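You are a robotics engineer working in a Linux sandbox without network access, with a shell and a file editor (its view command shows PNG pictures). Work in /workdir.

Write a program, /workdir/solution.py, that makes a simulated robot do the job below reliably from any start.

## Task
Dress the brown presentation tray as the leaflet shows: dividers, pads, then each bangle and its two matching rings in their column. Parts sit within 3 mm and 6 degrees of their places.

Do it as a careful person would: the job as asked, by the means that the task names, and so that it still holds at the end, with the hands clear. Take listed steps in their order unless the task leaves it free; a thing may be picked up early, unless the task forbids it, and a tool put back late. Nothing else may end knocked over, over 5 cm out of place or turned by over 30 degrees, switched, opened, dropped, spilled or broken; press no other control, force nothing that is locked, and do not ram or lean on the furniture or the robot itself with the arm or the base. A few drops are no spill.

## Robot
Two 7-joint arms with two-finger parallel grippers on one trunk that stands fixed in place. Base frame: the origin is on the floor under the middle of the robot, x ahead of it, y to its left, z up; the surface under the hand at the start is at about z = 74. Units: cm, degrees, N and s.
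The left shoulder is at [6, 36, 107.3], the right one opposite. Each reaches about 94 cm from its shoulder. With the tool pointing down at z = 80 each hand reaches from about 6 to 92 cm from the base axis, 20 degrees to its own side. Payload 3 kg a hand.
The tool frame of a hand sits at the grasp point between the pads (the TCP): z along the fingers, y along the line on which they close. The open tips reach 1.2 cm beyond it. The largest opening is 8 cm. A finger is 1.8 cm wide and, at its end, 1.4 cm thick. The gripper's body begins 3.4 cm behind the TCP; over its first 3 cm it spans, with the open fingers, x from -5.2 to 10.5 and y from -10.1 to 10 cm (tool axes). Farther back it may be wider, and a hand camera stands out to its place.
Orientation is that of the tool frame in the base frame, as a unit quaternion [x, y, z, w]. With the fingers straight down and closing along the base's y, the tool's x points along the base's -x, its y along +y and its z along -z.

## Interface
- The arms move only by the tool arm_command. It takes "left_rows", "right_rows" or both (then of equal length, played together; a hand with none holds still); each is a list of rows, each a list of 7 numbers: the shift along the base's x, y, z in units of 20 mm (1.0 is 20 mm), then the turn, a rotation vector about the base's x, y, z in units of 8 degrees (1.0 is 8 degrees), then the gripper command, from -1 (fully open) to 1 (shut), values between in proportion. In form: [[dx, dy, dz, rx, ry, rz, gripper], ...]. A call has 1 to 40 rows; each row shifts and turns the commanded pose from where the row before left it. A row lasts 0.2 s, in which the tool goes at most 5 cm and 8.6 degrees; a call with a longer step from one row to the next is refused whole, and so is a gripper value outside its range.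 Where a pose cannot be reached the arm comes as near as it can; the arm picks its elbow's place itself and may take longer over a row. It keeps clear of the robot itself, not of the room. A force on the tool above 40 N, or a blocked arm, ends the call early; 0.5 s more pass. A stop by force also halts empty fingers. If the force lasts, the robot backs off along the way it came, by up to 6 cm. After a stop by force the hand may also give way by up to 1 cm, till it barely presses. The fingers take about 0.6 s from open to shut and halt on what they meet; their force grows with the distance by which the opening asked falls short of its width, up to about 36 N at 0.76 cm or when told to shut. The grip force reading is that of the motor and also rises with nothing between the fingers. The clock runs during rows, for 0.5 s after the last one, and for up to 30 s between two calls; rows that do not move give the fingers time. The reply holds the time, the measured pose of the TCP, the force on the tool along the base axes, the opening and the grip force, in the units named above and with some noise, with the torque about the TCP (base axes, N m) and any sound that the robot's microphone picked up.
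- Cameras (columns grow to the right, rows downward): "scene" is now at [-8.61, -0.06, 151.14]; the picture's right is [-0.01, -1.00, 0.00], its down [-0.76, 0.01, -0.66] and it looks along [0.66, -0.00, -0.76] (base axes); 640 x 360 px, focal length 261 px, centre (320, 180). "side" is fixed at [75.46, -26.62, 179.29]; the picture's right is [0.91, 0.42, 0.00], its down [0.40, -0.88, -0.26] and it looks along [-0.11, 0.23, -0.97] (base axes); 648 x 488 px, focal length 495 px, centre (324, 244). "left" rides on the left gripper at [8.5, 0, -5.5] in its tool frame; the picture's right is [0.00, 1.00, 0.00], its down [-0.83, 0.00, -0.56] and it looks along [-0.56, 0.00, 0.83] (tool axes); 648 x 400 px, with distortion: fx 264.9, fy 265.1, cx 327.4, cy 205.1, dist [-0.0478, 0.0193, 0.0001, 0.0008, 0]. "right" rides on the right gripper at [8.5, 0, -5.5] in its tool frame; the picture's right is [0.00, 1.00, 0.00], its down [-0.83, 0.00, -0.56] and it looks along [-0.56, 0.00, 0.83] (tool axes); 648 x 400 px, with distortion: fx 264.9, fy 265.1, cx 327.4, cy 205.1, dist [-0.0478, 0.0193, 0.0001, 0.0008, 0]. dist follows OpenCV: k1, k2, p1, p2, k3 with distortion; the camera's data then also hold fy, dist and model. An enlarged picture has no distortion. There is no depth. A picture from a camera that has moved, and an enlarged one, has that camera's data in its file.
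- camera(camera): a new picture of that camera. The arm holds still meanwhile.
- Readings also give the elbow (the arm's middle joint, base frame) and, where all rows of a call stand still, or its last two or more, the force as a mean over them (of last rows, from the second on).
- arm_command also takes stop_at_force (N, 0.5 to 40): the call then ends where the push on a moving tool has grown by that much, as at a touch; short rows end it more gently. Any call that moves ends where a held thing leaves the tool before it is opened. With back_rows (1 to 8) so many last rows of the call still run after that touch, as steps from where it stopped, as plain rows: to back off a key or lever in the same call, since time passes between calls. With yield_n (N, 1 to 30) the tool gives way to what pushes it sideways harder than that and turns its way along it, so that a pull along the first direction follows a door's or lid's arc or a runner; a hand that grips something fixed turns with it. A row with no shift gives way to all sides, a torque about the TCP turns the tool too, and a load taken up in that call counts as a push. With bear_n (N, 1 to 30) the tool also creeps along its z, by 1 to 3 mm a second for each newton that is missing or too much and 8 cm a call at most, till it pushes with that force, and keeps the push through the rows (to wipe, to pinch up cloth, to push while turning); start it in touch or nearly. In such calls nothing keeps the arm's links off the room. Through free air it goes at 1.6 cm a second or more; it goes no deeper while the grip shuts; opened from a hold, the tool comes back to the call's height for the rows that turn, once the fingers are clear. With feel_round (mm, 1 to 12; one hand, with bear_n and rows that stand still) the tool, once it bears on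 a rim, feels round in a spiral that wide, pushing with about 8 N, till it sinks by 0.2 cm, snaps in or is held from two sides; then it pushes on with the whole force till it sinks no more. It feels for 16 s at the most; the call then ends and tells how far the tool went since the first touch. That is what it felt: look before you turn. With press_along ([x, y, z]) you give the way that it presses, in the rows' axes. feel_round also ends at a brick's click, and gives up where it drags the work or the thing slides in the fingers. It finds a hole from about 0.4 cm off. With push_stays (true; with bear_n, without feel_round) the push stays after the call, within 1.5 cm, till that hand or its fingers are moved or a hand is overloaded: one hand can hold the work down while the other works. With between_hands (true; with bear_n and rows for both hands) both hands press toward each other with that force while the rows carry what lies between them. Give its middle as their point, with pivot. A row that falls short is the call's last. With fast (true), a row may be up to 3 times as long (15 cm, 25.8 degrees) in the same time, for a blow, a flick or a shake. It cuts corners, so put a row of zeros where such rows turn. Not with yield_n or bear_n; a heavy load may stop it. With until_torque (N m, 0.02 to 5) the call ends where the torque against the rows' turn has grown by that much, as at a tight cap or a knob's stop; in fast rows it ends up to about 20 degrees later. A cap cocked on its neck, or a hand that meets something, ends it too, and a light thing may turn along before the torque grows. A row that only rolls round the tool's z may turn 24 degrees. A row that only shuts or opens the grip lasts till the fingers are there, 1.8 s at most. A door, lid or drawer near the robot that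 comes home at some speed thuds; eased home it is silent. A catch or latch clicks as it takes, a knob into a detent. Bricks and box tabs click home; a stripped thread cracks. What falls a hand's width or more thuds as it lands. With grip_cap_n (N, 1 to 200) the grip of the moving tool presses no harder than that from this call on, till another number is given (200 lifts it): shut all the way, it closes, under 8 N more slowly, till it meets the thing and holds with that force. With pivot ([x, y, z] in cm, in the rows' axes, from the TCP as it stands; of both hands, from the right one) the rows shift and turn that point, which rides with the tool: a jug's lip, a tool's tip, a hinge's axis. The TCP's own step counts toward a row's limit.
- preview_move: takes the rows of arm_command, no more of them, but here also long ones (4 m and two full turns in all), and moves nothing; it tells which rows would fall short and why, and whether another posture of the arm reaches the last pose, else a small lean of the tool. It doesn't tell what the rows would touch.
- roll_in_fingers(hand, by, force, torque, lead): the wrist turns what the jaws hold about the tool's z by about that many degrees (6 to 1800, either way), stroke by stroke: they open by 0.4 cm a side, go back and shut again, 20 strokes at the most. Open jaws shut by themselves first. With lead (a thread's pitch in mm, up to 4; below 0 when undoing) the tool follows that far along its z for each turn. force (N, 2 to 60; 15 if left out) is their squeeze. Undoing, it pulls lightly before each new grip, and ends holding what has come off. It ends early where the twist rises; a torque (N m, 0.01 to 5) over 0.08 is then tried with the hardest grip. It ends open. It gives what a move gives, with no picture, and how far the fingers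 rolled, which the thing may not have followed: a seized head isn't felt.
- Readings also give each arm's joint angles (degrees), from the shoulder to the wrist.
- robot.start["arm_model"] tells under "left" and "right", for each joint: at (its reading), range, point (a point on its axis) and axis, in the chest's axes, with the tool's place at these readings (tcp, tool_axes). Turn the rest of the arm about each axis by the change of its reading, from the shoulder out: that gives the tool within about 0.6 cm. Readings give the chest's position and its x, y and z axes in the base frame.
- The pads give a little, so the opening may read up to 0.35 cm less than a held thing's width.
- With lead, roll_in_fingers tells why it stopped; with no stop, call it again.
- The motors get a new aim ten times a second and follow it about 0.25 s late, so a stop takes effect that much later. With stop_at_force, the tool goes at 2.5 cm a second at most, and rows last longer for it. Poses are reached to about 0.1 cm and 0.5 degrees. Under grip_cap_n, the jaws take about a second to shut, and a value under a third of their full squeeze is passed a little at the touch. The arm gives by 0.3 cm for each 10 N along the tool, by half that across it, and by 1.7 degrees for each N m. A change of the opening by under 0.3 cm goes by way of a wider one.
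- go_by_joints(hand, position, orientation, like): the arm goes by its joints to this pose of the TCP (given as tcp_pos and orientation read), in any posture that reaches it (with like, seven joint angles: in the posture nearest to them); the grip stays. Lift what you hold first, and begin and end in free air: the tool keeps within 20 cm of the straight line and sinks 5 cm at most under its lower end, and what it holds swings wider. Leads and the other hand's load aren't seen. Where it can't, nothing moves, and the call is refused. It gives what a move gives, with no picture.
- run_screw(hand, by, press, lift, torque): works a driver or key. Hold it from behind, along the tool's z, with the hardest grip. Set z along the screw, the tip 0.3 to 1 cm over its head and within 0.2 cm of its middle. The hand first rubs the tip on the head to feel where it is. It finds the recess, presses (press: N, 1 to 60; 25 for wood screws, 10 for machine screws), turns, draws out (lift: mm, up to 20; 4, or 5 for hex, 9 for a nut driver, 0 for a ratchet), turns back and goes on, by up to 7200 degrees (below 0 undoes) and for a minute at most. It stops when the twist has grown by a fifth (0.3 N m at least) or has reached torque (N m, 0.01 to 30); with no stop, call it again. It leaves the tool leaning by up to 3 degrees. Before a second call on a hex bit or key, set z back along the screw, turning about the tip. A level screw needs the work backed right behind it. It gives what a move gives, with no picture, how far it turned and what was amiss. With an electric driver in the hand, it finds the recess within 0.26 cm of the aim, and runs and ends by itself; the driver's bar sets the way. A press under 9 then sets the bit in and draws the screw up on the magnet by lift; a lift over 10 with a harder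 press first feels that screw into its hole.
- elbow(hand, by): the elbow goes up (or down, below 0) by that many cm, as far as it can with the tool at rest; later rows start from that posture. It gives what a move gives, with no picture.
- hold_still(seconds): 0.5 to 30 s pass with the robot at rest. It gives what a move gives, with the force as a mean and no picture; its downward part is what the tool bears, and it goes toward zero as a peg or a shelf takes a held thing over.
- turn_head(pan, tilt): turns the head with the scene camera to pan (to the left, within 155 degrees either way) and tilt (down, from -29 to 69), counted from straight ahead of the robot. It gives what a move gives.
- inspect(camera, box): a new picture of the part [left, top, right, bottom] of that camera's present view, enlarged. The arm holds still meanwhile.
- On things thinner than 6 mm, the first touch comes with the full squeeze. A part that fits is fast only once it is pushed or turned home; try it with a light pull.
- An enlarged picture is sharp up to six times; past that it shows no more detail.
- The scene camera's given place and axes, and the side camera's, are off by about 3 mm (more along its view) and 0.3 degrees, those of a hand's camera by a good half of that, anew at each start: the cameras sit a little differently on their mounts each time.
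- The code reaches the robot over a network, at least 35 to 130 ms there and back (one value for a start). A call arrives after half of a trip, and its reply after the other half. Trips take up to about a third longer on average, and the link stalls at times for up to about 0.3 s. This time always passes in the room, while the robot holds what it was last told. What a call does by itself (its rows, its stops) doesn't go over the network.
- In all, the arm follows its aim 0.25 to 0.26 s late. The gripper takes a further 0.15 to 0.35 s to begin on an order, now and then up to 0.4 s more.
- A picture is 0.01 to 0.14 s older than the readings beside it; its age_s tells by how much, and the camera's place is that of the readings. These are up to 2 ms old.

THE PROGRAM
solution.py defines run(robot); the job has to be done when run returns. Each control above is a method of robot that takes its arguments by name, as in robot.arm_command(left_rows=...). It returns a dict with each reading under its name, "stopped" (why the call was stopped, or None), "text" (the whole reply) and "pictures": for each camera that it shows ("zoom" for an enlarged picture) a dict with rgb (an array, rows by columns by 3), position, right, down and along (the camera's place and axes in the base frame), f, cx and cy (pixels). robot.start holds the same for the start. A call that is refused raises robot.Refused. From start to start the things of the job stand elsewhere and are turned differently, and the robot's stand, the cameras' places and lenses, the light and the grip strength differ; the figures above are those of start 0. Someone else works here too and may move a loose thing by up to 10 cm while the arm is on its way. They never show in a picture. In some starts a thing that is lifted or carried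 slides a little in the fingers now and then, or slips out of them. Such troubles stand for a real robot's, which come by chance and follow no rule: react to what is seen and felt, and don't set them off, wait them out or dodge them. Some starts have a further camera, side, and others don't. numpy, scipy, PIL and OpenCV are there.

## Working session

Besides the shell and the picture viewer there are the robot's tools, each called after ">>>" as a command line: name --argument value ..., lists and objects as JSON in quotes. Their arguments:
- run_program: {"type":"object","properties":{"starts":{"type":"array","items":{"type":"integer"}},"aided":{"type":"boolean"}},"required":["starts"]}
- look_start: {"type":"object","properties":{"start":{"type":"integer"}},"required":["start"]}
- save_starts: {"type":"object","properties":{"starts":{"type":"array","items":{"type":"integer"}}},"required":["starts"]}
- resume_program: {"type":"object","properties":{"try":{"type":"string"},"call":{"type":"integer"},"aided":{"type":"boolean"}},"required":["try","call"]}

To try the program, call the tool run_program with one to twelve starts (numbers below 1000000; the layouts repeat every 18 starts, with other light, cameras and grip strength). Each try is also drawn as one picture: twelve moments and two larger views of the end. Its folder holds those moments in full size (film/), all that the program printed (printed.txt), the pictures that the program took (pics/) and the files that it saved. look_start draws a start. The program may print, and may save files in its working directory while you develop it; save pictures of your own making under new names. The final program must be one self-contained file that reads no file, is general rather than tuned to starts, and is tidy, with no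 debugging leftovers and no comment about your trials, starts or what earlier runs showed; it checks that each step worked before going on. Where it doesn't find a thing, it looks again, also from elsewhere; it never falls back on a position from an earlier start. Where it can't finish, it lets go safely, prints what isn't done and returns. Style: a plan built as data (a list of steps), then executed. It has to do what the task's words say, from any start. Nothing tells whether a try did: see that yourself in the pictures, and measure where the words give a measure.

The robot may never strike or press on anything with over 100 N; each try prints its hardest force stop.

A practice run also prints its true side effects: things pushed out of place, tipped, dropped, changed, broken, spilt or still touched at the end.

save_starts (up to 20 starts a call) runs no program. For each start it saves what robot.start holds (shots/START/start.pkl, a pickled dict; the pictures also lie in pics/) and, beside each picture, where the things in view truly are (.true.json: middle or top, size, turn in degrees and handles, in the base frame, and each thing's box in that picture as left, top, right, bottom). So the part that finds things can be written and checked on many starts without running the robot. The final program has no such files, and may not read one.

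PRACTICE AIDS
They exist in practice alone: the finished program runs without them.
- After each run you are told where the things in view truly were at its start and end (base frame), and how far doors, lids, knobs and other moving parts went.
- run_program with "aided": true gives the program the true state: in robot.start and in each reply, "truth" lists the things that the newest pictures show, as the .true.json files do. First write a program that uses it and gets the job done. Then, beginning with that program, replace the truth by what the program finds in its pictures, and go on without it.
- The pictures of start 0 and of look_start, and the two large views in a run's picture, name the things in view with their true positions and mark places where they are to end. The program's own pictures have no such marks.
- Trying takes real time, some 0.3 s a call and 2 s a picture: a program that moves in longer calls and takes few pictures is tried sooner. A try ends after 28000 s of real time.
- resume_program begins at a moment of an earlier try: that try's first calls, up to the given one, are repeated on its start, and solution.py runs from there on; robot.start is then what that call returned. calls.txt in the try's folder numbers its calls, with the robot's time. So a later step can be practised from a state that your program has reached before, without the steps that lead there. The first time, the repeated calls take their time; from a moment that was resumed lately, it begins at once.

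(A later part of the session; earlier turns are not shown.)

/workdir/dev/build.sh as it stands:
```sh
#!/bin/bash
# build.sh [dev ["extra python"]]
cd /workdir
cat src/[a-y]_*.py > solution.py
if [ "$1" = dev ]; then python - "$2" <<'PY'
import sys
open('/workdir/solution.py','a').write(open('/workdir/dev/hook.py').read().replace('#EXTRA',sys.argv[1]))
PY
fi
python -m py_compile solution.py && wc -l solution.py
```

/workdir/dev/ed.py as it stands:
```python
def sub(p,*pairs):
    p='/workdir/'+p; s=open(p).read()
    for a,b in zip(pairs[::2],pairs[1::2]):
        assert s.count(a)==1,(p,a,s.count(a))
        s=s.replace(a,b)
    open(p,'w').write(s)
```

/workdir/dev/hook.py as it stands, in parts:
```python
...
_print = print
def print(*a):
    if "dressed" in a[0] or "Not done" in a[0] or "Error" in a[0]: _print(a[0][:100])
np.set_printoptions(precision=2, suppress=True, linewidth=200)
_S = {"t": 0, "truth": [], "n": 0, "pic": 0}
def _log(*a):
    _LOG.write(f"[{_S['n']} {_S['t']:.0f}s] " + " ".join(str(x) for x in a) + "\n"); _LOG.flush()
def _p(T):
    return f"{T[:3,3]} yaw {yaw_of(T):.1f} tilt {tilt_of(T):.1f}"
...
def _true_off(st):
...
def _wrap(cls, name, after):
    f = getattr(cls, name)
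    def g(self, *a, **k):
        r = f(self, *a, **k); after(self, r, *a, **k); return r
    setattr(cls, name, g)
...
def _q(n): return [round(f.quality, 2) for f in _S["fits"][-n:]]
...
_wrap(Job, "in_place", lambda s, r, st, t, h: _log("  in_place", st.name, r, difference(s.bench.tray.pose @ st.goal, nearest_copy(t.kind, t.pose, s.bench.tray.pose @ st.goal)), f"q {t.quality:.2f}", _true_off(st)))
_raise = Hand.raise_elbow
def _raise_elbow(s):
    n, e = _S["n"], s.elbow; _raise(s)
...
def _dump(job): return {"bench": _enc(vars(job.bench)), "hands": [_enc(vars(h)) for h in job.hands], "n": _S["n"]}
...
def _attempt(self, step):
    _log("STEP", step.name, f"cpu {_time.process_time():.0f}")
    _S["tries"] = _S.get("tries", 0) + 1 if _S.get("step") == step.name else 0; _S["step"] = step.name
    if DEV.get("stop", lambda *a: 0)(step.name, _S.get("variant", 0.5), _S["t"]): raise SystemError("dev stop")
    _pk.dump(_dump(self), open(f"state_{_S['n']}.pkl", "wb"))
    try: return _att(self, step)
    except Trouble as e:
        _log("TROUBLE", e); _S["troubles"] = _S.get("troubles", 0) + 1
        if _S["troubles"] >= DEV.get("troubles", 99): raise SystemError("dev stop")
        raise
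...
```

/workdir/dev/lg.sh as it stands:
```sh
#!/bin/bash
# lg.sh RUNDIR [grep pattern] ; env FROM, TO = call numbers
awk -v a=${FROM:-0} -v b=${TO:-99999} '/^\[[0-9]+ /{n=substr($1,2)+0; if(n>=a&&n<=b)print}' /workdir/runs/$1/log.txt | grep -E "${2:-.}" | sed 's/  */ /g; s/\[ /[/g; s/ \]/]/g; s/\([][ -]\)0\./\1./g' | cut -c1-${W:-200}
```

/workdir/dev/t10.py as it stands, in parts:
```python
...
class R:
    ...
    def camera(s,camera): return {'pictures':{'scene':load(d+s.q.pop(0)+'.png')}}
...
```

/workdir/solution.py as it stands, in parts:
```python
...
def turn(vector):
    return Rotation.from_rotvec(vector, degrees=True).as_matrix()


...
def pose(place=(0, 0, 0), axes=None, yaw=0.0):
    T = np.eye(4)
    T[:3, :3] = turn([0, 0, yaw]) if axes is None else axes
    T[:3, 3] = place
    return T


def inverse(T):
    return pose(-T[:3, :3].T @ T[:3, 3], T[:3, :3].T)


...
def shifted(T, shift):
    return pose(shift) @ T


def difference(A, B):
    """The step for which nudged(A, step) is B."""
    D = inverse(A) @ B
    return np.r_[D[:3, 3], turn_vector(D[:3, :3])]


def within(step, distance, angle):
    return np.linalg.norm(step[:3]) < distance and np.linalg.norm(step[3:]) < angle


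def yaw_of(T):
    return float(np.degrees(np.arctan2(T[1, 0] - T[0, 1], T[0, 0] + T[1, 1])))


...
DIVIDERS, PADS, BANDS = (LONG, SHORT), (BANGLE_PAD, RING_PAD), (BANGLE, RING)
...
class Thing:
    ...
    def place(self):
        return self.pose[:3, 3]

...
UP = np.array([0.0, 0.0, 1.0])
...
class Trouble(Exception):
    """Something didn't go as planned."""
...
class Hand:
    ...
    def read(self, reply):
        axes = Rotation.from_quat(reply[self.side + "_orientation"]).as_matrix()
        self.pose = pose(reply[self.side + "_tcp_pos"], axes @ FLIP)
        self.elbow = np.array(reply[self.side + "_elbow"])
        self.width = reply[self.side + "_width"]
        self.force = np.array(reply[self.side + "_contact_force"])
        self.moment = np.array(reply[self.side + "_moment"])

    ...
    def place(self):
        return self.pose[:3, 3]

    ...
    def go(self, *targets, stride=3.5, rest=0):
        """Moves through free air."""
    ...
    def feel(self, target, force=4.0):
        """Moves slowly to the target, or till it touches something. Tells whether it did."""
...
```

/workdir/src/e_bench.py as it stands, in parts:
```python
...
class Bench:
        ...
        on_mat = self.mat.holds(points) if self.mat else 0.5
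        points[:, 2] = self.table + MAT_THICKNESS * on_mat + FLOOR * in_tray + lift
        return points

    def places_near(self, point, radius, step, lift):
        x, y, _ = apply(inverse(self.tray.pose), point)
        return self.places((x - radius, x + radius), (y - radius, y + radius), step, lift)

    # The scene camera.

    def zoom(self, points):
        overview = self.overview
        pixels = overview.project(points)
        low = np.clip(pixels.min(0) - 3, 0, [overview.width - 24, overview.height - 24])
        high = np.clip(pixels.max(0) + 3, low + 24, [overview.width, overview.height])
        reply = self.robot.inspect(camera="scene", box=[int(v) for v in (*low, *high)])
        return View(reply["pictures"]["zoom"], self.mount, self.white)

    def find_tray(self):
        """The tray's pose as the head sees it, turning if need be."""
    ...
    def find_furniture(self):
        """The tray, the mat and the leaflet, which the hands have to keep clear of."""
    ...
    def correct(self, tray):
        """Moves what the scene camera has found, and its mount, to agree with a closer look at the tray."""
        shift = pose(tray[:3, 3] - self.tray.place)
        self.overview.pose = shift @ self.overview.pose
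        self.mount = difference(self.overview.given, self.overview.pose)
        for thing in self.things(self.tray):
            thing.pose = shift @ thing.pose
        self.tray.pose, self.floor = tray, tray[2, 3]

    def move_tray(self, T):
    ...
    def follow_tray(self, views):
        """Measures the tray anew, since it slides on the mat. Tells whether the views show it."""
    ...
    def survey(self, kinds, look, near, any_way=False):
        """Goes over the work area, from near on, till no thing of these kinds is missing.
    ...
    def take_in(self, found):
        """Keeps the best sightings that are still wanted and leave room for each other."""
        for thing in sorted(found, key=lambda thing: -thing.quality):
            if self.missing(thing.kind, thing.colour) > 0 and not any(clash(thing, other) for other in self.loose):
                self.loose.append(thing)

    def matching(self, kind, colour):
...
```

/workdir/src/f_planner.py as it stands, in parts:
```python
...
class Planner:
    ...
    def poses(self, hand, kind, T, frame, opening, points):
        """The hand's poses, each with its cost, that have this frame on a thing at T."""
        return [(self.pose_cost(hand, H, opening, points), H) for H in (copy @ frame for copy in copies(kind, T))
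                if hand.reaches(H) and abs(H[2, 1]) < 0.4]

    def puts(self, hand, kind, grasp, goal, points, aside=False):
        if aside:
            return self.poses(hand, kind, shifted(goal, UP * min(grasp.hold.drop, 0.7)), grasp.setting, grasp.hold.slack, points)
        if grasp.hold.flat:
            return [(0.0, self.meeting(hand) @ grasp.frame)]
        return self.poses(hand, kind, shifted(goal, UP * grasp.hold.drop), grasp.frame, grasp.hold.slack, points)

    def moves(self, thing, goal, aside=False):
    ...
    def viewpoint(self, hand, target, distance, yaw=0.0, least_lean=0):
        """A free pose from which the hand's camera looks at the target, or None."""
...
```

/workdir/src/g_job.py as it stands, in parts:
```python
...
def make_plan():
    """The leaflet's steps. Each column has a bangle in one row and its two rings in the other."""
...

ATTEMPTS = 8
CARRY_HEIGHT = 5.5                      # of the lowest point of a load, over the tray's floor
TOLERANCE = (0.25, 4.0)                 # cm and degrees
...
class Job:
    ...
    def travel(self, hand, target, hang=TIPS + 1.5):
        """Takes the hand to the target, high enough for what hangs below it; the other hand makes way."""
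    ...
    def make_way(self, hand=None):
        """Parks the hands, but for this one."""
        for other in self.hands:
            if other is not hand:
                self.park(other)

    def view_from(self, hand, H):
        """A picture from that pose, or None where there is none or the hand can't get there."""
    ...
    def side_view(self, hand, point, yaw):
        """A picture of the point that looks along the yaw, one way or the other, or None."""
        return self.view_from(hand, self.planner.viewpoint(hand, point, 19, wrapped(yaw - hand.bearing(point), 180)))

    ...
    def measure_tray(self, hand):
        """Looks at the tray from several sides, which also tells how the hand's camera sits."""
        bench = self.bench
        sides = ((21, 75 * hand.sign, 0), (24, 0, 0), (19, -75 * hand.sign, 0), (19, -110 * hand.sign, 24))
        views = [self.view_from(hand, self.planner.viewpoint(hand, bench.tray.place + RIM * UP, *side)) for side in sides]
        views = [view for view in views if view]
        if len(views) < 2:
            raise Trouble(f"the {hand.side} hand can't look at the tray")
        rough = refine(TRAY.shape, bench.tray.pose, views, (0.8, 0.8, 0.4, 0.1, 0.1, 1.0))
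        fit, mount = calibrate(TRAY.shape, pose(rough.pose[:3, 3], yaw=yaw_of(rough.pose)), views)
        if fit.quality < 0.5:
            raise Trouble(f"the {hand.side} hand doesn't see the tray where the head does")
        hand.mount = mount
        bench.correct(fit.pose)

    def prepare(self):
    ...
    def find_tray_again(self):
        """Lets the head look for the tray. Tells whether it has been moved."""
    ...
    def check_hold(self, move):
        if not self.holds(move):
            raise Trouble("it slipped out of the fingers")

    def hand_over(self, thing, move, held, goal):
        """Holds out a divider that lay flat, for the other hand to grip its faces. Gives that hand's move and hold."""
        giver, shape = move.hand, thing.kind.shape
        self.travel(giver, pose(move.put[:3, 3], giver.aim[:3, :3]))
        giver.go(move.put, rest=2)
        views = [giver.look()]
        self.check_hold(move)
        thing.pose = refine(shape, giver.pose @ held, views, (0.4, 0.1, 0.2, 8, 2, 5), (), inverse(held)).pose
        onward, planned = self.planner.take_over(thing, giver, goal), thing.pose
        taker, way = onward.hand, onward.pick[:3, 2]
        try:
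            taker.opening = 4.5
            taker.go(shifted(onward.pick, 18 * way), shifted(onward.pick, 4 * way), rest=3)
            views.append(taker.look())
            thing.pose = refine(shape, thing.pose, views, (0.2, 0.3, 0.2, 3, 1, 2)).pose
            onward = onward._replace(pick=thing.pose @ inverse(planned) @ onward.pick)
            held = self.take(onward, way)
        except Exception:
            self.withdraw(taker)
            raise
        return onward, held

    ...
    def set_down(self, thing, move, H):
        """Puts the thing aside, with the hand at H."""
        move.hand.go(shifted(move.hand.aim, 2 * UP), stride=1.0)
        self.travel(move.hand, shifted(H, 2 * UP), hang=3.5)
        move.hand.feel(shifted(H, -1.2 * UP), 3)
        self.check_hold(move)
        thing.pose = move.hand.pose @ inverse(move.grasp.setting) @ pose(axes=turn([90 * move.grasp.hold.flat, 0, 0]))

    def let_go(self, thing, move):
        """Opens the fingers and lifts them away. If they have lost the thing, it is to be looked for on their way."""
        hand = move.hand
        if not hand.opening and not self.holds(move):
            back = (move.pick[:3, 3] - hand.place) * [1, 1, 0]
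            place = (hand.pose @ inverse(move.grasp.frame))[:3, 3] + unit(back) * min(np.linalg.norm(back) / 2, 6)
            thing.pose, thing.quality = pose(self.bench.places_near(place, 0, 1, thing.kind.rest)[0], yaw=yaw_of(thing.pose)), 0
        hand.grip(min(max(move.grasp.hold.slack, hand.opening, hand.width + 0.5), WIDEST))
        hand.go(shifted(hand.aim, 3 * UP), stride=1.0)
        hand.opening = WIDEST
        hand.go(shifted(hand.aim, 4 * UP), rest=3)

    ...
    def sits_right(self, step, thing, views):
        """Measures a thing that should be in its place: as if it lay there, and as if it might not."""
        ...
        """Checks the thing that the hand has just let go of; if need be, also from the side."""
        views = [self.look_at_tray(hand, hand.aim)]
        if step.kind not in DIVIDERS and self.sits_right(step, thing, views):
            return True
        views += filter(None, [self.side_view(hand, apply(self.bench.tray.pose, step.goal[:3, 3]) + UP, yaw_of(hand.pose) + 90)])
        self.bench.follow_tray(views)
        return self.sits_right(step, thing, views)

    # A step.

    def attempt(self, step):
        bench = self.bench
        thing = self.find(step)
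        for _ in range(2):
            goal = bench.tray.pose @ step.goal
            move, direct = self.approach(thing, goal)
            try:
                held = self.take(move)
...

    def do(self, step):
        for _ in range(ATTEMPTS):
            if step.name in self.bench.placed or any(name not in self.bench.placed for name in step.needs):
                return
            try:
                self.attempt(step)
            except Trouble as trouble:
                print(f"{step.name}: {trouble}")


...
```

```bash
cd /workdir/dev && python - <<'E'
from ed import sub
sub('src/f_planner.py','''        return self.poses(hand, kind, shifted(goal, UP * grasp.hold.drop), grasp.frame, grasp.hold.slack, points)
''','''        drop = grasp.hold.drop + abs(grasp.frame[2, 0]) * (kind in BANDS)
        return self.poses(hand, kind, shifted(goal, UP * drop), grasp.frame, grasp.hold.slack, points)
''')
sub('src/e_bench.py','''        """Moves what the scene camera has found, and its mount, to agree with a closer look at the tray."""
        shift = pose(tray[:3, 3] - self.tray.place)
''','''        """Moves the scene camera, and what it has found, so that the tray that it saw is where the hands saw it."""
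        shift = pose(self.tray.place - tray[:3, 3])
''','''        self.tray.pose, self.floor = tray, tray[2, 3]
''','''        self.floor = self.tray.place[2]
''','''                self.loose.append(thing)
''','''                thing.pose[2, 3] = max(thing.place[2], self.resting_place(thing.kind, thing.place)[2])
                self.loose.append(thing)
''','''    # The scene camera.
''','''    def resting_place(self, kind, point):
        return self.places_near(point, 0, 1, kind.rest)[0]

    # The scene camera.
''')
sub('src/g_job.py','''        hand.mount = mount
        bench.correct(fit.pose)
''','''        hand.mount, bench.tray.pose = mount, fit.pose
''','''        bench = self.bench
        self.make_way()
        bench.find_furniture()
        bench.survey(DIVIDERS + PADS + BANDS, bench.zoom, bench.tray.place)
        for hand in self.hands:
            if not hand.mount.any():
                self.measure_tray(hand)
''','''        """Finds the tray, sets all three cameras right by it, and then looks for the parts."""
        bench = self.bench
        self.make_way()
        bench.find_furniture()
        seen = bench.tray.pose
        for hand in self.hands:
            self.measure_tray(hand)
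        self.make_way()
        if not within(difference(seen, bench.find_tray()), 0.4, 1.5):
            raise Trouble("the tray has been moved")
        bench.correct(seen)
        bench.survey(DIVIDERS + PADS + BANDS, bench.zoom, bench.tray.place)
''','''        """Puts the thing aside, with the hand at H."""
        move.hand.go(shifted(move.hand.aim, 2 * UP), stride=1.0)
        self.travel(move.hand, shifted(H, 2 * UP), hang=3.5)
        move.hand.feel(shifted(H, -1.2 * UP), 3)
        self.check_hold(move)
        thing.pose = move.hand.pose @ inverse(move.grasp.setting) @ pose(axes=turn([90 * move.grasp.hold.flat, 0, 0]))
''','''        """Puts the thing aside, with the hand at H; if the way there is barred, right where the hand is."""
        hand = move.hand
        try:
            hand.go(shifted(hand.aim, 2 * UP), stride=1.0)
            self.travel(hand, shifted(H, 2 * UP), hang=3.5)
        finally:
            self.check_hold(move)
            hand.feel(shifted(hand.aim, UP * (H[2, 3] - 1.2 - hand.aim[2, 3])), 3)
            thing.pose = hand.pose @ inverse(move.grasp.setting) @ pose(axes=turn([90 * move.grasp.hold.flat, 0, 0]))
''','''pose(self.bench.places_near(place, 0, 1, thing.kind.rest)[0], yaw=yaw_of(thing.pose)), 0''','''pose(self.bench.resting_place(thing.kind, place), yaw=yaw_of(thing.pose)), 0''',
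'''    # A step.
''','''    def review(self, plan):
        """Looks over the tray once more. What has left its place counts as loose again."""
        bench = self.bench
        for hand in self.hands:
            views = [self.side_view(hand, bench.tray.place + UP, yaw_of(bench.tray.pose) + 45 * hand.sign)]
        return views

    # A step.
''')
s=open('/workdir/src/g_job.py').read()
a=s.index('    def review(self, plan):'); b=s.index('    # A step.')
s=s[:a]+'''    def review(self):
        """Looks over the tray once more. What has left its place counts as loose again."""
        bench, middle = self.bench, self.bench.tray.place + UP
        self.find_tray_again()
        views = [self.view_from(hand, self.planner.viewpoint(hand, middle, 24, 45 * hand.sign)) for hand in self.hands]
        views = [view for view in views if view]
        bench.follow_tray(views)
        for step in bench.plan:
            thing, hand = bench.placed.get(step.name), self.hands[int(step.goal[1, 3] < 0)]
            if thing and not self.sits_right(step, thing, views):
                close = [self.side_view(hand, thing.place + UP, yaw) for yaw in (0, 90)]
                if not self.sits_right(step, thing, [view for view in close if view]):
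                    print(f"{step.name}: it has left its place")
                    bench.loose.append(bench.placed.pop(step.name))

'''+s[b:]
a=s.index('    def do(self, step):')
s=s[:a].rstrip('\n')+'''
        raise Trouble("it isn't any better to reach")

    def is_due(self, step):
        """Whether a step is still to do, what it needs is there, and nothing lies on top of it."""
        placed = self.bench.placed
        covered = step.kind in PADS and any(step.name in other.needs and other.name in placed for other in self.bench.plan)
        return step.name not in placed and not covered and all(name in placed for name in step.needs)

    def finish(self):
        self.make_way()


def persist(name, action, *arguments):
    """Tries an action till it works. Tells whether it did."""
    for _ in range(ATTEMPTS):
        try:
            action(*arguments)
            return True
        except Exception as trouble:
            print(f"{name}: {trouble}")
    return False


def run(robot):
    plan = make_plan()
    job = Job(robot, plan)
    if persist("finding the tray", job.prepare):
        for _ in range(ROUNDS):
            for step in filter(job.is_due, plan):
                persist(step.name, job.attempt, step)
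            persist("looking it over", job.review)
            if not any(map(job.is_due, plan)):
                break
    persist("clearing the hands", job.make_way)
    undone = [step.name for step in plan if step.name not in job.bench.placed]
    print("Not done: " + ", ".join(undone) if undone else "The tray is dressed.")
'''
s=s.replace('''
    def finish(self):
        self.make_way()
''','').replace('ATTEMPTS = 8\n','ATTEMPTS, ROUNDS = 8, 2\n')
open('/workdir/src/g_job.py','w').write(s)
sub('dev/hook.py','raise SystemError("dev stop")\n    _pk.dump','raise KeyboardInterrupt("dev stop")\n    _pk.dump',
'''    except Trouble as e:
        _log("TROUBLE", e);''','''    except Exception as e:
        _log("TROUBLE", e, "" if isinstance(e, Trouble) else _tb.format_exc()[-900:]);''',
'raise SystemError("dev stop")\n        raise','raise KeyboardInterrupt("dev stop")\n        raise',
'''    except Exception:
        _log(_tb''','''    except (Exception, KeyboardInterrupt):
        _log(_tb''',
'''def print(*a):
''','''def print(*a):
    _log("PRINT", *a)
''',
'''_raise = Hand.raise_elbow
''','''def _sits(s, r, st, t, v):
    if _S.get("review"): _log("  review", st.name, r, len(v), _q(2), round(_S["fits"][-2].seen, 2), difference(s.bench.tray.pose @ st.goal, t.pose), _true_off(st))
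_wrap(Job, "sits_right", _sits)
_rev = Job.review
def _review(self):
    _S["review"] = True; _log("REVIEW"); _pk.dump(_dump(self), open(f"state_{_S['n']}.pkl", "wb"))
    try: _rev(self)
    except Exception: _log(_tb.format_exc()[-900:]); raise
    finally: _S["review"] = False
Job.review = _review
_wrap(Bench, "find_tray", lambda s, r: _log("head tray", _p(r), _q(1)))
_raise = Hand.raise_elbow
''')
E
cd .. && dev/build.sh dev 'DEV["troubles"]=14
DEV["drop"]=lambda name,tries,v: (0.0 if tries>=1 else 0.6 if "divider" in name and v<0.5 else 0.45 if "divider" not in name and v>=0.5 else 0.0)
DEV["stop"]=lambda name,v,t: t>1300' && python -m pyflakes solution.py 2>&1 | head; tail -42 src/g_job.py
```

```text
1756 solution.py
python3.13: No module named pyflakes
            finally:
                self.let_go(thing, move)
            if direct:
                if not self.in_place(step, thing, move.hand):
                    raise Trouble("it doesn't sit right")
                thing.pose = bench.tray.pose @ step.goal
                bench.loose.remove(thing)
                bench.placed[step.name] = thing
                return
        raise Trouble("it isn't any better to reach")

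    def is_due(self, step):
        """Whether a step is still to do, what it needs is there, and nothing lies on top of it."""
        placed = self.bench.placed
        covered = step.kind in PADS and any(step.name in other.needs and other.name in placed for other in self.bench.plan)
        return step.name not in placed and not covered and all(name in placed for name in step.needs)


def persist(name, action, *arguments):
    """Tries an action till it works. Tells whether it did."""
    for _ in range(ATTEMPTS):
        try:
            action(*arguments)
            return True
        except Exception as trouble:
            print(f"{name}: {trouble}")
    return False


def run(robot):
    plan = make_plan()
    job = Job(robot, plan)
    if persist("finding the tray", job.prepare):
        for _ in range(ROUNDS):
            for step in filter(job.is_due, plan):
                persist(step.name, job.attempt, step)
            persist("looking it over", job.review)
            if not any(map(job.is_due, plan)):
                break
    persist("clearing the hands", job.make_way)
    undone = [step.name for step in plan if step.name not in job.bench.placed]
    print("Not done: " + ", ".join(undone) if undone else "The tray is dressed.")
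```

```bash
cd /workdir/dev && python - <<'E'
from ed import sub
sub('src/g_job.py','covered = step.kind in PADS and any(','covered = any(')
E
cd .. && dev/build.sh dev 'DEV["troubles"]=7
DEV["drop"]=lambda name,tries,v: (0.0 if tries>=1 else 0.6)
DEV["stop"]=lambda name,v,t: "pad" in name or t>520'
```

```text
1756 solution.py
```

>>> run_program --starts '[6,7,8,9,10]' --aided true

```text
start 6: the program ran to its end; ended at 208 s after 122 calls; force stops 0; side effects: none; picture: runs/014_start6/film.png
truly, at the start (base frame, cm): long divider middle [71.9, -22.5, 76.5], turned -90.0 degrees; short divider middle [65.5, -22.5, 76.5], turned -90.0 degrees; short divider middle [68.7, -22.5, 76.5], turned -90.0 degrees; bangle pad middle [46.7, 42.9, 76.6], turned -70.0 degrees; red resin bangle middle [69.9, 27.9, 75.8], turned 2.0 degrees; ring pad middle [70.9, 45.4, 77.0], turned 104.0 degrees; yellow resin ring middle [55.5, -18.5, 76.4], turned -90.0 degrees; yellow resin ring middle [50.5, -13.5, 76.4], turned -90.0 degrees; bangle pad middle [48.2, 5.9, 76.6], turned -19.0 degrees; green resin bangle middle [80.4, 31.7, 74.8], turned -112.0 degrees; ring pad middle [60.0, 33.1, 77.0], turned -90.0 degrees; red resin ring middle [50.5, -23.5, 76.4], turned -90.0 degrees; red resin ring middle [55.5, -13.5, 76.4], turned -90.0 degrees; bangle pad middle [57.6, 45.2, 76.6], turned 96.0 degrees; yellow resin bangle middle [49.7, 32.7, 75.8], turned -157.0 degrees; ring pad middle [41.4, 21.4, 76.0], turned -106.0 degrees
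truly, at the end (base frame, cm): long divider middle [62.5, 4.8, 76.7], turned -90.0 degrees; short divider middle [62.5, 8.6, 76.7], turned -180.0 degrees; short divider middle [62.5, 1.1, 76.7], turned -180.0 degrees; bangle pad middle [46.7, 42.9, 76.6], turned -70.0 degrees; red resin bangle middle [69.9, 27.9, 75.8], turned 2.0 degrees; ring pad middle [70.9, 45.4, 77.0], turned 104.0 degrees; yellow resin ring middle [55.5, -18.5, 76.4], turned -90.0 degrees; yellow resin ring middle [50.5, -13.5, 76.4], turned -90.0 degrees; bangle pad middle [48.2, 5.9, 76.6], turned -19.0 degrees; green resin bangle middle [80.4, 31.7, 74.8], turned -112.0 degrees; ring pad middle [60.0, 33.1, 77.0], turned -90.0 degrees; red resin ring middle [50.5, -23.5, 76.4], turned -90.0 degrees; red resin ring middle [55.5, -13.5, 76.4], turned -90.0 degrees; bangle pad middle [57.6, 45.2, 76.6], turned 96.0 degrees; yellow resin bangle middle [49.7, 32.7, 75.8], turned -157.0 degrees; ring pad middle [41.4, 21.4, 76.0], turned -106.0 degrees

start 7: the program ran to its end; ended at 590 s after 214 calls; force stops 0; side effects: none; picture: runs/014_start7/film.png
truly, at the start (base frame, cm): long divider middle [71.9, -32.5, 76.5], turned -90.0 degrees; short divider middle [65.5, -32.5, 76.5], turned -90.0 degrees; short divider middle [68.7, -32.5, 76.5], turned -90.0 degrees; bangle pad middle [41.0, 31.8, 75.6], turned -118.0 degrees; red resin bangle middle [69.3, 14.5, 75.8], turned -90.0 degrees; ring pad middle [44.4, 5.0, 76.6], turned -2.0 degrees; yellow resin ring middle [55.5, -28.5, 76.4], turned -90.0 degrees; yellow resin ring middle [50.5, -23.5, 76.4], turned -90.0 degrees; bangle pad middle [79.9, 29.2, 75.6], turned 152.0 degrees; green resin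 bangle middle [69.3, 32.5, 75.8], turned -90.0 degrees; ring pad middle [42.5, 18.8, 76.0], turned 90.0 degrees; red resin ring middle [50.5, -33.5, 76.4], turned -90.0 degrees; red resin ring middle [55.5, -23.5, 76.4], turned -90.0 degrees; bangle pad middle [60.0, 32.5, 76.6], turned -90.0 degrees; yellow resin bangle middle [69.3, 23.5, 75.8], turned -90.0 degrees; ring pad middle [46.0, -6.9, 76.9], turned -27.0 degrees
truly, at the end (base frame, cm): long divider middle [62.7, -5.1, 76.7], turned 90.0 degrees; short divider middle [62.7, -1.3, 76.7], turned 180.0 degrees; short divider middle [43.3, -22.9, 74.1], turned -90.0 degrees; bangle pad middle [41.0, 31.8, 75.6], turned -118.0 degrees; red resin bangle middle [69.4, 14.5, 75.8], turned -90.0 degrees; ring pad middle [44.4, 5.0, 76.6], turned -2.0 degrees; yellow resin ring middle [55.7, -28.5, 76.4], turned -90.0 degrees; yellow resin ring middle [50.6, -23.5, 76.4], turned -90.0 degrees; bangle pad middle [79.9, 29.2, 75.6], turned 152.0 degrees; green resin bangle middle [69.3, 32.5, 75.8], turned -90.0 degrees; ring pad middle [42.5, 18.8, 76.0], turned 90.0 degrees; red resin ring middle [50.7, -33.5, 76.4], turned -90.0 degrees; red resin ring middle [55.6, -23.5, 76.4], turned -90.0 degrees; bangle pad middle [60.0, 32.5, 76.6], turned -90.0 degrees; yellow resin bangle middle [69.4, 23.5, 75.8], turned -90.0 degrees; ring pad middle [46.0, -6.9, 76.9], turned -27.0 degrees

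start 8: the program ran to its end; ended at 217 s after 124 calls; force stops 0; side effects: none; picture: runs/014_start8/film.png
truly, at the start (base frame, cm): long divider middle [76.9, -22.5, 76.5], turned -90.0 degrees; short divider middle [70.5, -22.5, 76.5], turned -90.0 degrees; short divider middle [73.7, -22.5, 76.5], turned -90.0 degrees; bangle pad middle [56.0, 33.1, 76.6], turned -90.0 degrees; red resin bangle middle [74.3, 24.5, 75.8], turned -90.0 degrees; ring pad middle [46.3, 43.0, 76.0], turned -117.0 degrees; yellow resin ring middle [60.5, -18.5, 76.4], turned -90.0 degrees; yellow resin ring middle [55.5, -13.5, 76.4], turned -90.0 degrees; bangle pad middle [48.7, 14.6, 76.2], turned 166.0 degrees; green resin bangle middle [75.3, 46.5, 75.8], turned 85.0 degrees; ring pad middle [66.2, 22.4, 77.0], turned 0.0 degrees; red resin ring middle [55.5, -23.5, 76.4], turned -90.0 degrees; red resin ring middle [60.5, -13.5, 76.4], turned -90.0 degrees; bangle pad middle [65.0, 42.5, 76.6], turned -90.0 degrees; yellow resin bangle middle [75.2, 34.9, 75.8], turned -32.0 degrees; ring pad middle [47.5, 24.1, 76.0], turned 3.0 degrees
truly, at the end (base frame, cm): long divider middle [67.5, 5.0, 76.7], turned -90.0 degrees; short divider middle [67.5, 8.7, 76.7], turned 180.0 degrees; short divider middle [67.5, 1.3, 76.7], turned 180.0 degrees; bangle pad middle [56.0, 33.1, 76.6], turned -90.0 degrees; red resin bangle middle [74.3, 24.5, 75.8], turned -90.0 degrees; ring pad middle [46.3, 43.0, 76.0], turned -117.0 degrees; yellow resin ring middle [60.4, -18.5, 76.4], turned -90.0 degrees; yellow resin ring middle [55.4, -13.5, 76.4], turned -90.0 degrees; bangle pad middle [48.7, 14.6, 76.2], turned 167.0 degrees; green resin bangle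 middle [75.3, 46.5, 75.8], turned 85.0 degrees; ring pad middle [66.2, 22.4, 77.0], turned 0.0 degrees; red resin ring middle [55.4, -23.5, 76.4], turned -90.0 degrees; red resin ring middle [60.4, -13.5, 76.4], turned -90.0 degrees; bangle pad middle [65.0, 42.5, 76.6], turned -90.0 degrees; yellow resin bangle middle [75.2, 34.9, 75.8], turned -32.0 degrees; ring pad middle [47.5, 24.1, 76.0], turned 3.0 degrees

start 9: the program ran to its end; ended at 356 s after 173 calls; force stops 0; side effects: none; picture: runs/014_start9/film.png
truly, at the start (base frame, cm): long divider middle [76.9, -32.5, 76.5], turned -90.0 degrees; short divider middle [70.5, -32.5, 76.5], turned -90.0 degrees; short divider middle [73.7, -32.5, 76.5], turned -90.0 degrees; bangle pad middle [63.9, 13.4, 76.6], turned 141.0 degrees; red resin bangle middle [75.0, 12.9, 75.8], turned -100.0 degrees; ring pad middle [56.0, 32.5, 77.0], turned -90.0 degrees; yellow resin ring middle [60.5, -28.5, 76.4], turned -90.0 degrees; yellow resin ring middle [55.5, -23.5, 76.4], turned -90.0 degrees; bangle pad middle [45.6, 25.6, 75.6], turned 55.0 degrees; green resin bangle middle [84.5, 25.5, 74.8], turned -176.0 degrees; ring pad middle [65.0, 23.1, 77.0], turned -90.0 degrees; red resin ring middle [55.5, -33.5, 76.4], turned -90.0 degrees; red resin ring middle [60.5, -23.5, 76.4], turned -90.0 degrees; bangle pad middle [75.3, 22.5, 76.6], turned 165.0 degrees; yellow resin bangle middle [78.9, 34.4, 75.8], turned -86.0 degrees; ring pad middle [49.7, 8.1, 76.7], turned 171.0 degrees
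truly, at the end (base frame, cm): long divider middle [67.4, -4.9, 76.7], turned -89.0 degrees; short divider middle [67.3, -1.2, 76.7], turned 1.0 degrees; short divider middle [67.4, -8.7, 76.7], turned -179.0 degrees; bangle pad middle [63.9, 13.4, 76.6], turned 141.0 degrees; red resin bangle middle [75.0, 12.9, 75.8], turned -100.0 degrees; ring pad middle [56.0, 32.5, 77.0], turned -90.0 degrees; yellow resin ring middle [60.5, -28.5, 76.4], turned -90.0 degrees; yellow resin ring middle [55.5, -23.5, 76.4], turned -90.0 degrees; bangle pad middle [45.6, 25.6, 75.6], turned 55.0 degrees; green resin bangle middle [84.5, 25.5, 74.8], turned -176.0 degrees; ring pad middle [65.0, 23.1, 77.0], turned -90.0 degrees; red resin ring middle [55.5, -33.5, 76.4], turned -90.0 degrees; red resin ring middle [60.5, -23.5, 76.4], turned -90.0 degrees; bangle pad middle [75.3, 22.5, 76.6], turned 165.0 degrees; yellow resin bangle middle [78.9, 34.4, 75.8], turned -86.0 degrees; ring pad middle [49.7, 8.1, 76.7], turned 171.0 degrees

start 10: the program ran to its end; ended at 493 s after 169 calls; force stops 0; side effects: none; picture: runs/014_start10/film.png
truly, at the start (base frame, cm): long divider middle [71.9, -22.5, 76.5], turned -90.0 degrees; short divider middle [65.5, -22.5, 76.5], turned -90.0 degrees; short divider middle [68.7, -22.5, 76.5], turned -90.0 degrees; bangle pad middle [43.9, 33.1, 76.2], turned -110.0 degrees; red resin bangle middle [68.4, 33.0, 75.8], turned 27.0 degrees; ring pad middle [54.0, 46.1, 77.0], turned 76.0 degrees; yellow resin ring middle [55.5, -18.5, 76.4], turned -90.0 degrees; yellow resin ring middle [50.5, -13.5, 76.4], turned -90.0 degrees; bangle pad middle [41.7, 7.7, 76.1], turned 130.0 degrees; green resin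 bangle middle [74.2, 45.2, 75.6], turned 30.0 degrees; ring pad middle [41.7, 18.2, 76.0], turned 101.0 degrees; red resin ring middle [50.5, -23.5, 76.4], turned -90.0 degrees; red resin ring middle [55.5, -13.5, 76.4], turned -90.0 degrees; bangle pad middle [64.5, 43.6, 76.6], turned 0.0 degrees; yellow resin bangle middle [79.5, 32.5, 74.8], turned 154.0 degrees; ring pad middle [54.8, 29.3, 77.0], turned -68.0 degrees
truly, at the end (base frame, cm): long divider middle [62.5, 5.1, 76.7], turned -91.0 degrees; short divider middle [62.5, -22.4, 75.1], turned -90.0 degrees; short divider middle [68.6, -22.5, 76.5], turned -90.0 degrees; bangle pad middle [43.9, 33.1, 76.2], turned -110.0 degrees; red resin bangle middle [68.4, 33.0, 75.8], turned 27.0 degrees; ring pad middle [54.0, 46.1, 77.0], turned 76.0 degrees; yellow resin ring middle [55.4, -18.5, 76.4], turned -90.0 degrees; yellow resin ring middle [50.4, -13.5, 76.4], turned -90.0 degrees; bangle pad middle [41.7, 7.7, 76.1], turned 130.0 degrees; green resin bangle middle [74.2, 45.3, 75.6], turned 29.0 degrees; ring pad middle [41.7, 18.2, 76.0], turned 101.0 degrees; red resin ring middle [50.4, -23.5, 76.4], turned -90.0 degrees; red resin ring middle [55.4, -13.5, 76.4], turned -90.0 degrees; bangle pad middle [64.5, 43.6, 76.6], turned 0.0 degrees; yellow resin bangle middle [79.5, 32.5, 74.8], turned 154.0 degrees; ring pad middle [54.8, 29.3, 77.0], turned -68.0 degrees
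```

```bash
cd /workdir; for s in 7 9 10; do echo == $s; W=150 dev/lg.sh 014_start$s 'STEP|TROUBLE|FORCED|choose|sight|near|handed|in_place|STOP|aside|took|Error|line' | grep -v PRINT | head -70; done
```

```text
== 7
[42 52s] STEP long divider cpu 34
[43 52s] choose right cost 8.0/2.4 pick [72.35 -32.71 76.99] yaw -89.1 tilt 24.1 put [62.56 -4.93 77.49] yaw 89.9 tilt 24.1 
[47 88s] sight [71.98 -32.62 75.22] yaw 90.0 tilt .6 q .75 est-true [.07 -.12 -.03]
[49 93s] near True [71.98 -32.62 75.21] yaw 90.0 tilt .6 [.81, .9] est-true [.07 -.12 -.04]
[52 99s] took w .24 err [-.06 .08 -.07] f [-2. . -.2]
[54 103s] FORCED DROP row 7 [70.12 -27.2 82.94]
[57 108s] TROUBLE forced drop 
[57 108s] STEP long divider cpu 36
[60 110s] sight [72.85 -26.21 76.1] yaw 112.5 tilt 87.7 q .67 est-true [.24 -.08 -.25] TILT 93 z 76.3
[61 110s] choose right cost 5.0/3.6 pick [76.56 -36.2 76.24] yaw 117.6 tilt 20.8 put [39.47 .16 98.93] yaw -6.7 tilt 47.2 FLAT
[64 139s] sight [72.67 -26.22 76.34] yaw 112.0 tilt 86.5 q .69 est-true [.06 -.1 -.03] TILT 93 z 76.3
[66 173s] near True [72.67 -26.22 76.34] yaw 112.0 tilt 86.0 [.73, .8] est-true [.07 -.1 -.05] TILT 93 z 76.3
[71 182s] TROUBLE the fingers met something on the way down 
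[71 182s] STEP long divider cpu 102
[72 182s] choose right cost 5.7/2.0 pick [66.75 -17.97 78.38] yaw -62.0 tilt 7.1 put [60.23 .13 98.96] yaw 180.0 tilt 45.0 FLAT
[76 189s] sight [72.56 -26.28 76.33] yaw 111.9 tilt 86.9 q .69 est-true [.06 -.06 -.03] TILT 93 z 76.3
[78 223s] near True [72.56 -26.27 76.34] yaw 112.0 tilt 87.1 [.74, .8] est-true [.05 -.05 -.03] TILT 93 z 76.3
[81 229s] took w 2.4 err [-.01 -.13 .04] f [.1 -.9 .5]
[89 250s] took w .23 err [-.03 -.11 -.06] f [.5 .2 -.2]
[89 250s] handed [50.19 -.25 97.31] yaw 179.9 tilt 45.8 [.88, .57] est-true [.09 -.05 -.12] TILT 45 z 98.3
[104 277s] in_place long divider True [-.03 -. -. .01 .03 -.06] q .80 
[104 277s] STEP left short divider cpu 139
[107 283s] choose right cost .9/0.0 pick [66.26 -34.7 77.03] yaw 90.4 tilt .4 put [60.39 -1.34 77.64] yaw -.2 tilt .0 
[110 287s] sight [65.55 -32.63 75.24] yaw 90.0 tilt .5 q .78 est-true [.04 -.13 -.01]
[112 291s] near True [65.54 -32.63 75.25] yaw 89.9 tilt .4 [.86, .94] est-true [.04 -.13 -.]
[115 297s] took w .27 err [-. .09 .] f [-.3 .9 .3]
[117 301s] FORCED DROP row 5 [64.41 -27.49 83.14]
[120 305s] TROUBLE forced drop 
[120 305s] STEP left short divider cpu 140
[124 310s] sight [64.49 -25.26 75.84] yaw 90.9 tilt 6.9 q .77 est-true [.17 -.11 -.22] TILT 8 z 77.3
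[125 310s] choose right cost 1.0/0.0 pick [64.48 -26.99 78.16] yaw 90.9 tilt 6.9 put [60.39 -1.34 77.64] yaw -.2 tilt .0 
[128 313s] sight [64.42 -25.24 75.96] yaw 90.4 tilt 7.6 q .84 est-true [.09 -.08 -.1] TILT 8 z 77.3
[130 317s] near True [64.42 -25.24 75.95] yaw 90.1 tilt 7.9 [.86, .92] est-true [.1 -.07 -.11] TILT 8 z 77.3
[133 323s] took w .27 err [-.05 .04 .05] f [.3 .1 .3]
[145 342s] in_place left short divider True [.06 . -.01 .02 .02 .08] q .85 
[145 342s] STEP right short divider cpu 143
[146 342s] choose right cost .7/0.0 pick [69.43 -34.66 77.03] yaw 90.5 tilt .3 put [60.59 -8.9 77.55] yaw -.4 tilt .1 
[149 347s] sight [68.83 -32.64 75.24] yaw 90.0 tilt 7.6 q .81 est-true [.06 -.04 -.12] TILT 7 z 76.6
[151 352s] near True [68.79 -32.64 75.26] yaw 90.0 tilt 7.1 [.67, .84] est-true [.04 -.04 -.1] TILT 7 z 76.6
[154 358s] took w .22 err [-.02 .03 .01] f [-1.7 .4 .]
[156 362s] FORCED DROP row 7 [64.93 -22.94 83.06]
[159 366s] TROUBLE forced drop 
[159 366s] STEP right short divider cpu 145
[162 369s] sight [65.21 -21.44 76.98] yaw 82.7 tilt 87.9 q .79 est-true [-.04 -.12 -.07] TILT 90 z 77.0
[163 369s] choose right cost 2.8/2.0 pick [63.87 -27.98 77.27] yaw 89.5 tilt 7.0 put [43.52 .13 98.96] yaw -.0 tilt 45.0 FLAT
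[166 401s] sight [65.21 -21.43 76.98] yaw 82.7 tilt 87.9 q .77 est-true [-.04 -.11 -.07] TILT 90 z 77.0
[168 435s] near True [65.29 -21.42 76.88] yaw 83.1 tilt 89.5 [.76, .8] est-true [.04 -.11 -.1] TILT 90 z 77.0
[171 441s] took w 2.44 err [-.01 -.1 .04] f [.2 .9 .1]
[175 453s] STOP stopped in row 10 (left hand): the arm was blocked; the commanded pose is now the measured one
[177 455s] STOP stopped in row 3 (left hand): the arm was blocked; the commanded pose is now the measured one
[182 467s] aside [44.64 -23.05 74.15] yaw -90.0 tilt 89.8
[185 472s] TROUBLE stopped in row 3 (left hand): the arm was blocked 
[185 472s] STEP right short divider cpu 232
[186 472s] choose right cost 4.4/2.0 pick [43.37 -29.52 75.26] yaw 89.8 tilt .2 put [43.52 .13 98.96] yaw -.0 tilt 45.0 FLAT
[189 476s] sight [45.15 -23.49 76.32] yaw -89.4 tilt 37.6 q .92 est-true [1.09 -.62 3.21] TILT 90 z 74.1
[190 476s] choose right cost 10.0/6.7 pick [44.02 -25.53 78.02] yaw 90.7 tilt 17.6 put [60.59 -8.9 77.55] yaw -.4 tilt .1 
[192 510s] near False [45.15 -23.49 76.32] yaw -89.4 tilt 37.6 [.24, .16] est-true [1.09 -.62 3.21] TILT 90 z 74.1
[193 510s] choose right cost 9.8/6.7 pick [44.02 -25.53 78.02] yaw 90.7 tilt 17.6 put [60.59 -8.9 77.55] yaw -.4 tilt .1 
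[196 515s] TROUBLE it isn't where it was 
[196 515s] STEP right short divider cpu 290
[204 544s] choose right cost 2.3/0.0 pick [43.27 -24.87 76.] yaw 91.1 tilt 10.5 put [60.59 -8.9 77.55] yaw -.4 tilt .1 
[207 556s] sight [43.59 -25.08 77.7] yaw 90.6 tilt 41.8 q .92 est-true [-.54 -2.21 4.53] TILT 90 z 74.1
[208 556s] choose right cost 10.5/6.7 pick [42.34 -27.12 79.31] yaw 90.8 tilt 21.8 put [60.59 -8.9 77.55] yaw -.4 tilt .1 
[210 584s] near False [43.59 -25.08 77.7] yaw 90.6 tilt 41.8 [.58, .24] est-true [-.54 -2.21 4.53] TILT 90 z 74.1
[211 584s] choose right cost 10.4/6.7 pick [42.34 -27.12 79.31] yaw 90.8 tilt 21.8 put [60.59 -8.9 77.55] yaw -.4 tilt .1 
[214 589s] TROUBLE it isn't where it was 
== 9
[41 50s] STEP long divider cpu 34
[42 50s] choose right cost .5/0.0 pick [77.15 -32.66 77.13] yaw 89.7 tilt .3 put [67.42 -5.05 77.53] yaw 90.3 tilt .1 
[45 84s] sight [76.83 -32.58 75.2] yaw 90.3 tilt 1.3 q .73 est-true [-.1 -.08 -.05]
[47 89s] near True [76.85 -32.58 75.14] yaw 90.3 tilt .4 [.73, .79] est-true [-.06 -.08 -.11]
[50 94s] took w .25 err [.08 -.09 -.09] f [-.9 -.2 .5]
[52 98s] FORCED DROP row 3 [76.08 -30.27 82.94]
[55 102s] TROUBLE forced drop 
[55 102s] STEP long divider cpu 36
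[59 107s] sight [76.25 -30.88 75.99] yaw 91.1 tilt .6 q .71 est-true [-.07 -.08 -.06]
[60 107s] choose right cost 4.8/0.0 pick [76.22 -30.88 78.09] yaw 91.1 tilt .6 put [67.42 -5.05 77.53] yaw 90.3 tilt .1 
[63 110s] sight [76.22 -30.88 76.02] yaw 91.1 tilt 1.4 q .72 est-true [-.12 -.08 -.03]
[65 116s] near True [76.23 -30.88 75.97] yaw 91.1 tilt .4 [.75, .81] est-true [-.08 -.08 -.08]
[68 121s] took w .24 err [.03 -.08 .04] f [.4 -.5 -.4]
[80 139s] in_place long divider True [-.01 -.04 -.04 .01 .03 -.04] q .79 
[80 139s] STEP left short divider cpu 40
[81 139s] choose right cost .9/0.0 pick [70.83 -34.75 77.05] yaw 89.7 tilt .5 put [65.42 -1.32 77.52] yaw .4 tilt .2 
[84 142s] sight [70.43 -32.55 75.25] yaw 90.3 tilt 1.4 q .80 est-true [-.1 -.05 -.]
[86 147s] near True [70.42 -32.55 75.2] yaw 90.3 tilt .1 [.83, .93] est-true [-.08 -.05 -.05]
[89 153s] took w .25 err [.04 -.02 -.04] f [.4 -.2 .3]
[91 156s] FORCED DROP row 5 [69.36 -27.42 82.97]
[94 161s] TROUBLE forced drop 
[94 161s] STEP left short divider cpu 41
[97 164s] sight [68.81 -25.37 75.14] yaw 86.3 tilt 89.9 q .76 est-true [-.13 -.08 .05] TILT 90 z 75.1
[98 164s] choose right cost 3.8/2.0 pick [67.12 -31.73 76.28] yaw 86.0 tilt .3 put [43.51 .11 98.96] yaw -.0 tilt 45.0 FLAT
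[101 190s] sight [68.82 -25.34 75.08] yaw 86.3 tilt 89.9 q .78 est-true [-.12 -.06 -.01] TILT 90 z 75.1
[103 224s] near True [68.82 -25.36 75.09] yaw 86.1 tilt 90.0 [.77, .78] est-true [-.12 -.07 -.01] TILT 90 z 75.1
[106 230s] took w 2.35 err [.01 -.03 .06] f [.4 -.1 .5]
[114 253s] took w .25 err [.13 -.11 .04] f [-.1 -.2 .4]
[114 253s] handed [50.12 .09 97.25] yaw -179.6 tilt 44.7 [.85, .71] est-true [-.08 -.13 .04] TILT 45 z 98.1
[132 289s] in_place left short divider True [.02 -.01 -.01 -.01 .01 .11] q .87 
[132 289s] STEP right short divider cpu 109
[134 294s] choose right cost 1.3/0.0 pick [73.84 -34.64 77.19] yaw 89.7 tilt 3.9 put [65.33 -8.66 77.7] yaw .6 tilt .0 
[137 297s] sight [73.61 -32.57 75.24] yaw 90.3 tilt 1.2 q .84 est-true [-.11 -.07 -.01]
[139 302s] near True [73.61 -32.58 75.19] yaw 90.4 tilt .0 [.83, .92] est-true [-.09 -.08 -.06]
[142 308s] took w .25 err [.02 -.08 .01] f [.9 .4 -.2]
[144 311s] FORCED DROP row 3 [72.89 -32.22 83.21]
[147 316s] TROUBLE forced drop 
[147 316s] STEP right short divider cpu 111
[151 321s] sight [72.85 -30.67 76.03] yaw 90.7 tilt .5 q .76 est-true [-.06 -.07 -.02]
[152 321s] choose right cost .8/0.0 pick [72.86 -32.67 78.13] yaw 90.7 tilt .5 put [65.33 -8.66 77.7] yaw .6 tilt .0 
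[155 323s] sight [72.85 -30.67 76.04] yaw 90.8 tilt 1.2 q .84 est-true [-.08 -.07 -.01]
[157 328s] near True [72.83 -30.67 76.01] yaw 90.8 tilt .1 [.85, .91] est-true [-.07 -.07 -.04]
[160 333s] took w .23 err [-.06 .05 -.01] f [-.2 -.2 -.5]
[173 356s] in_place right short divider True [.05 .03 -.04 -. .04 .06] q .82 TRUE [-.07 -. -.05]
[173 356s] STEP left bangle pad cpu 114
== 10
[40 49s] STEP long divider cpu 31
[41 49s] choose right cost .7/0.0 pick [71.82 -22.53 77.39] yaw 88.9 tilt .3 put [62.44 5.03 77.57] yaw 89.8 tilt .1 
[44 80s] sight [71.9 -22.48 75.3] yaw 89.8 tilt 1.2 q .67 est-true [-.03 .02 .05]
[46 86s] near True [71.85 -22.48 75.34] yaw 89.8 tilt .2 [.74, .85] est-true [-.05 .02 .09]
[49 91s] took w .25 err [.01 -.01 -.06] f [1.2 -.4 .4]
[51 95s] FORCED DROP row 4 [70.27 -17.89 83.01]
[54 100s] TROUBLE forced drop 
[54 100s] STEP long divider cpu 33
[58 104s] sight [70.09 -17.55 76.7] yaw 89.6 tilt 3.4 q .73 est-true [-.03 -.01 -.05]
[59 104s] choose right cost 3.5/0.0 pick [70.05 -17.66 78.8] yaw 89.6 tilt 3.4 put [62.44 5.03 77.57] yaw 89.8 tilt .1 
[62 107s] sight [70.06 -17.54 76.7] yaw 89.6 tilt 3.3 q .75 est-true [-.05 -.01 -.05]
[64 112s] near True [70.07 -17.53 76.69] yaw 89.6 tilt 3.2 [.8, .85] est-true [-.05 -. -.06]
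[67 118s] took w .24 err [-.1 -.01 .31] f [-2.4 -.5 5.3]
[89 190s] in_place long divider True [-.06 -.01 .01 -.01 -.02 .] q .77 
[89 190s] STEP left short divider cpu 38
[90 190s] choose right cost 1.1/0.0 pick [65.35 -24.56 77.58] yaw 89.3 tilt .7 put [60.61 8.93 77.57] yaw -1.6 tilt .1 
[93 193s] sight [65.47 -22.49 75.3] yaw 89.8 tilt 1.1 q .78 est-true [-.06 .01 .05]
[95 197s] near True [65.44 -22.49 75.29] yaw 89.8 tilt .1 [.84, .94] est-true [-.06 .01 .04]
[98 203s] took w .25 err [-.16 .05 -.04] f [.9 .1 .1]
[100 206s] FORCED DROP row 2 [65.4 -24.53 83.03]
[103 211s] TROUBLE forced drop 
[103 211s] STEP left short divider cpu 39
[106 214s] sight [63.69 -22.43 75.22] yaw 89.8 tilt 89.7 q .79 est-true [-.06 -.03 .11] TILT 90 z 75.1
[107 214s] choose right cost 3.8/2.0 pick [62.4 -28.9 76.33] yaw 89.7 tilt .3 put [43.52 .12 98.96] yaw -.0 tilt 45.0 FLAT
[110 245s] sight [63.71 -22.39 75.21] yaw 89.8 tilt 89.5 q .74 est-true [-.04 .01 .09] TILT 90 z 75.1
[112 279s] near True [63.74 -22.41 75.14] yaw 89.7 tilt 89.5 [.74, .79] est-true [-.01 -.01 .03] TILT 90 z 75.1
[117 287s] TROUBLE the fingers met something on the way down 
[117 287s] STEP left short divider cpu 99
[119 290s] choose left cost 6.1/2.0 pick [62.51 -15.93 76.24] yaw -90.2 tilt .5 put [43.52 -.1 98.96] yaw .0 tilt 45.0 FLAT
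[122 296s] sight [63.75 -22.35 75.2] yaw 89.8 tilt 89.5 q .76 est-true [. .05 .08] TILT 90 z 75.1
[124 326s] near True [63.77 -22.35 75.19] yaw 89.9 tilt 89.4 [.76, .81] est-true [.02 .05 .07] TILT 90 z 75.1
[129 334s] TROUBLE the fingers met something on the way down 
[129 334s] STEP left short divider cpu 126
[132 341s] choose right cost 7.6/2.0 pick [62.48 -28.82 76.29] yaw 89.7 tilt .7 put [43.52 .12 98.96] yaw -.0 tilt 45.0 FLAT
[135 344s] sight [63.71 -22.39 75.18] yaw 89.8 tilt 90.0 q .74 est-true [-.04 .01 .08] TILT 90 z 75.1
[137 378s] near True [63.74 -22.4 75.16] yaw 89.8 tilt 89.6 [.76, .81] est-true [-.01 . .05] TILT 90 z 75.1
[142 386s] TROUBLE the fingers met something on the way down 
[142 386s] STEP left short divider cpu 177
[146 392s] choose left cost 8.9/2.0 pick [62.5 -15.92 76.25] yaw -90.2 tilt .4 put [43.52 -.1 98.96] yaw .0 tilt 45.0 FLAT
[149 398s] sight [63.76 -22.37 75.18] yaw 89.9 tilt 89.6 q .75 est-true [.01 .04 .07] TILT 90 z 75.1
[151 432s] near True [63.77 -22.36 75.17] yaw 90.0 tilt 89.5 [.76, .79] est-true [.02 .04 .06] TILT 90 z 75.1
[156 440s] TROUBLE the fingers met something on the way down 
[156 440s] STEP left short divider cpu 215
[158 446s] choose right cost 10.5/2.0 pick [62.48 -28.83 76.29] yaw 89.7 tilt .5 put [43.52 .12 98.96] yaw -.0 tilt 45.0 FLAT
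[161 450s] sight [63.68 -22.41 75.17] yaw 89.8 tilt 89.7 q .75 est-true [-.07 -.01 .06] TILT 90 z 75.1
[164 485s] near True [63.73 -22.41 75.14] yaw 89.8 tilt 89.4 [.73, .79] est-true [-.02 -. .03] TILT 90 z 75.1
[169 493s] TROUBLE the fingers met something on the way down 
```

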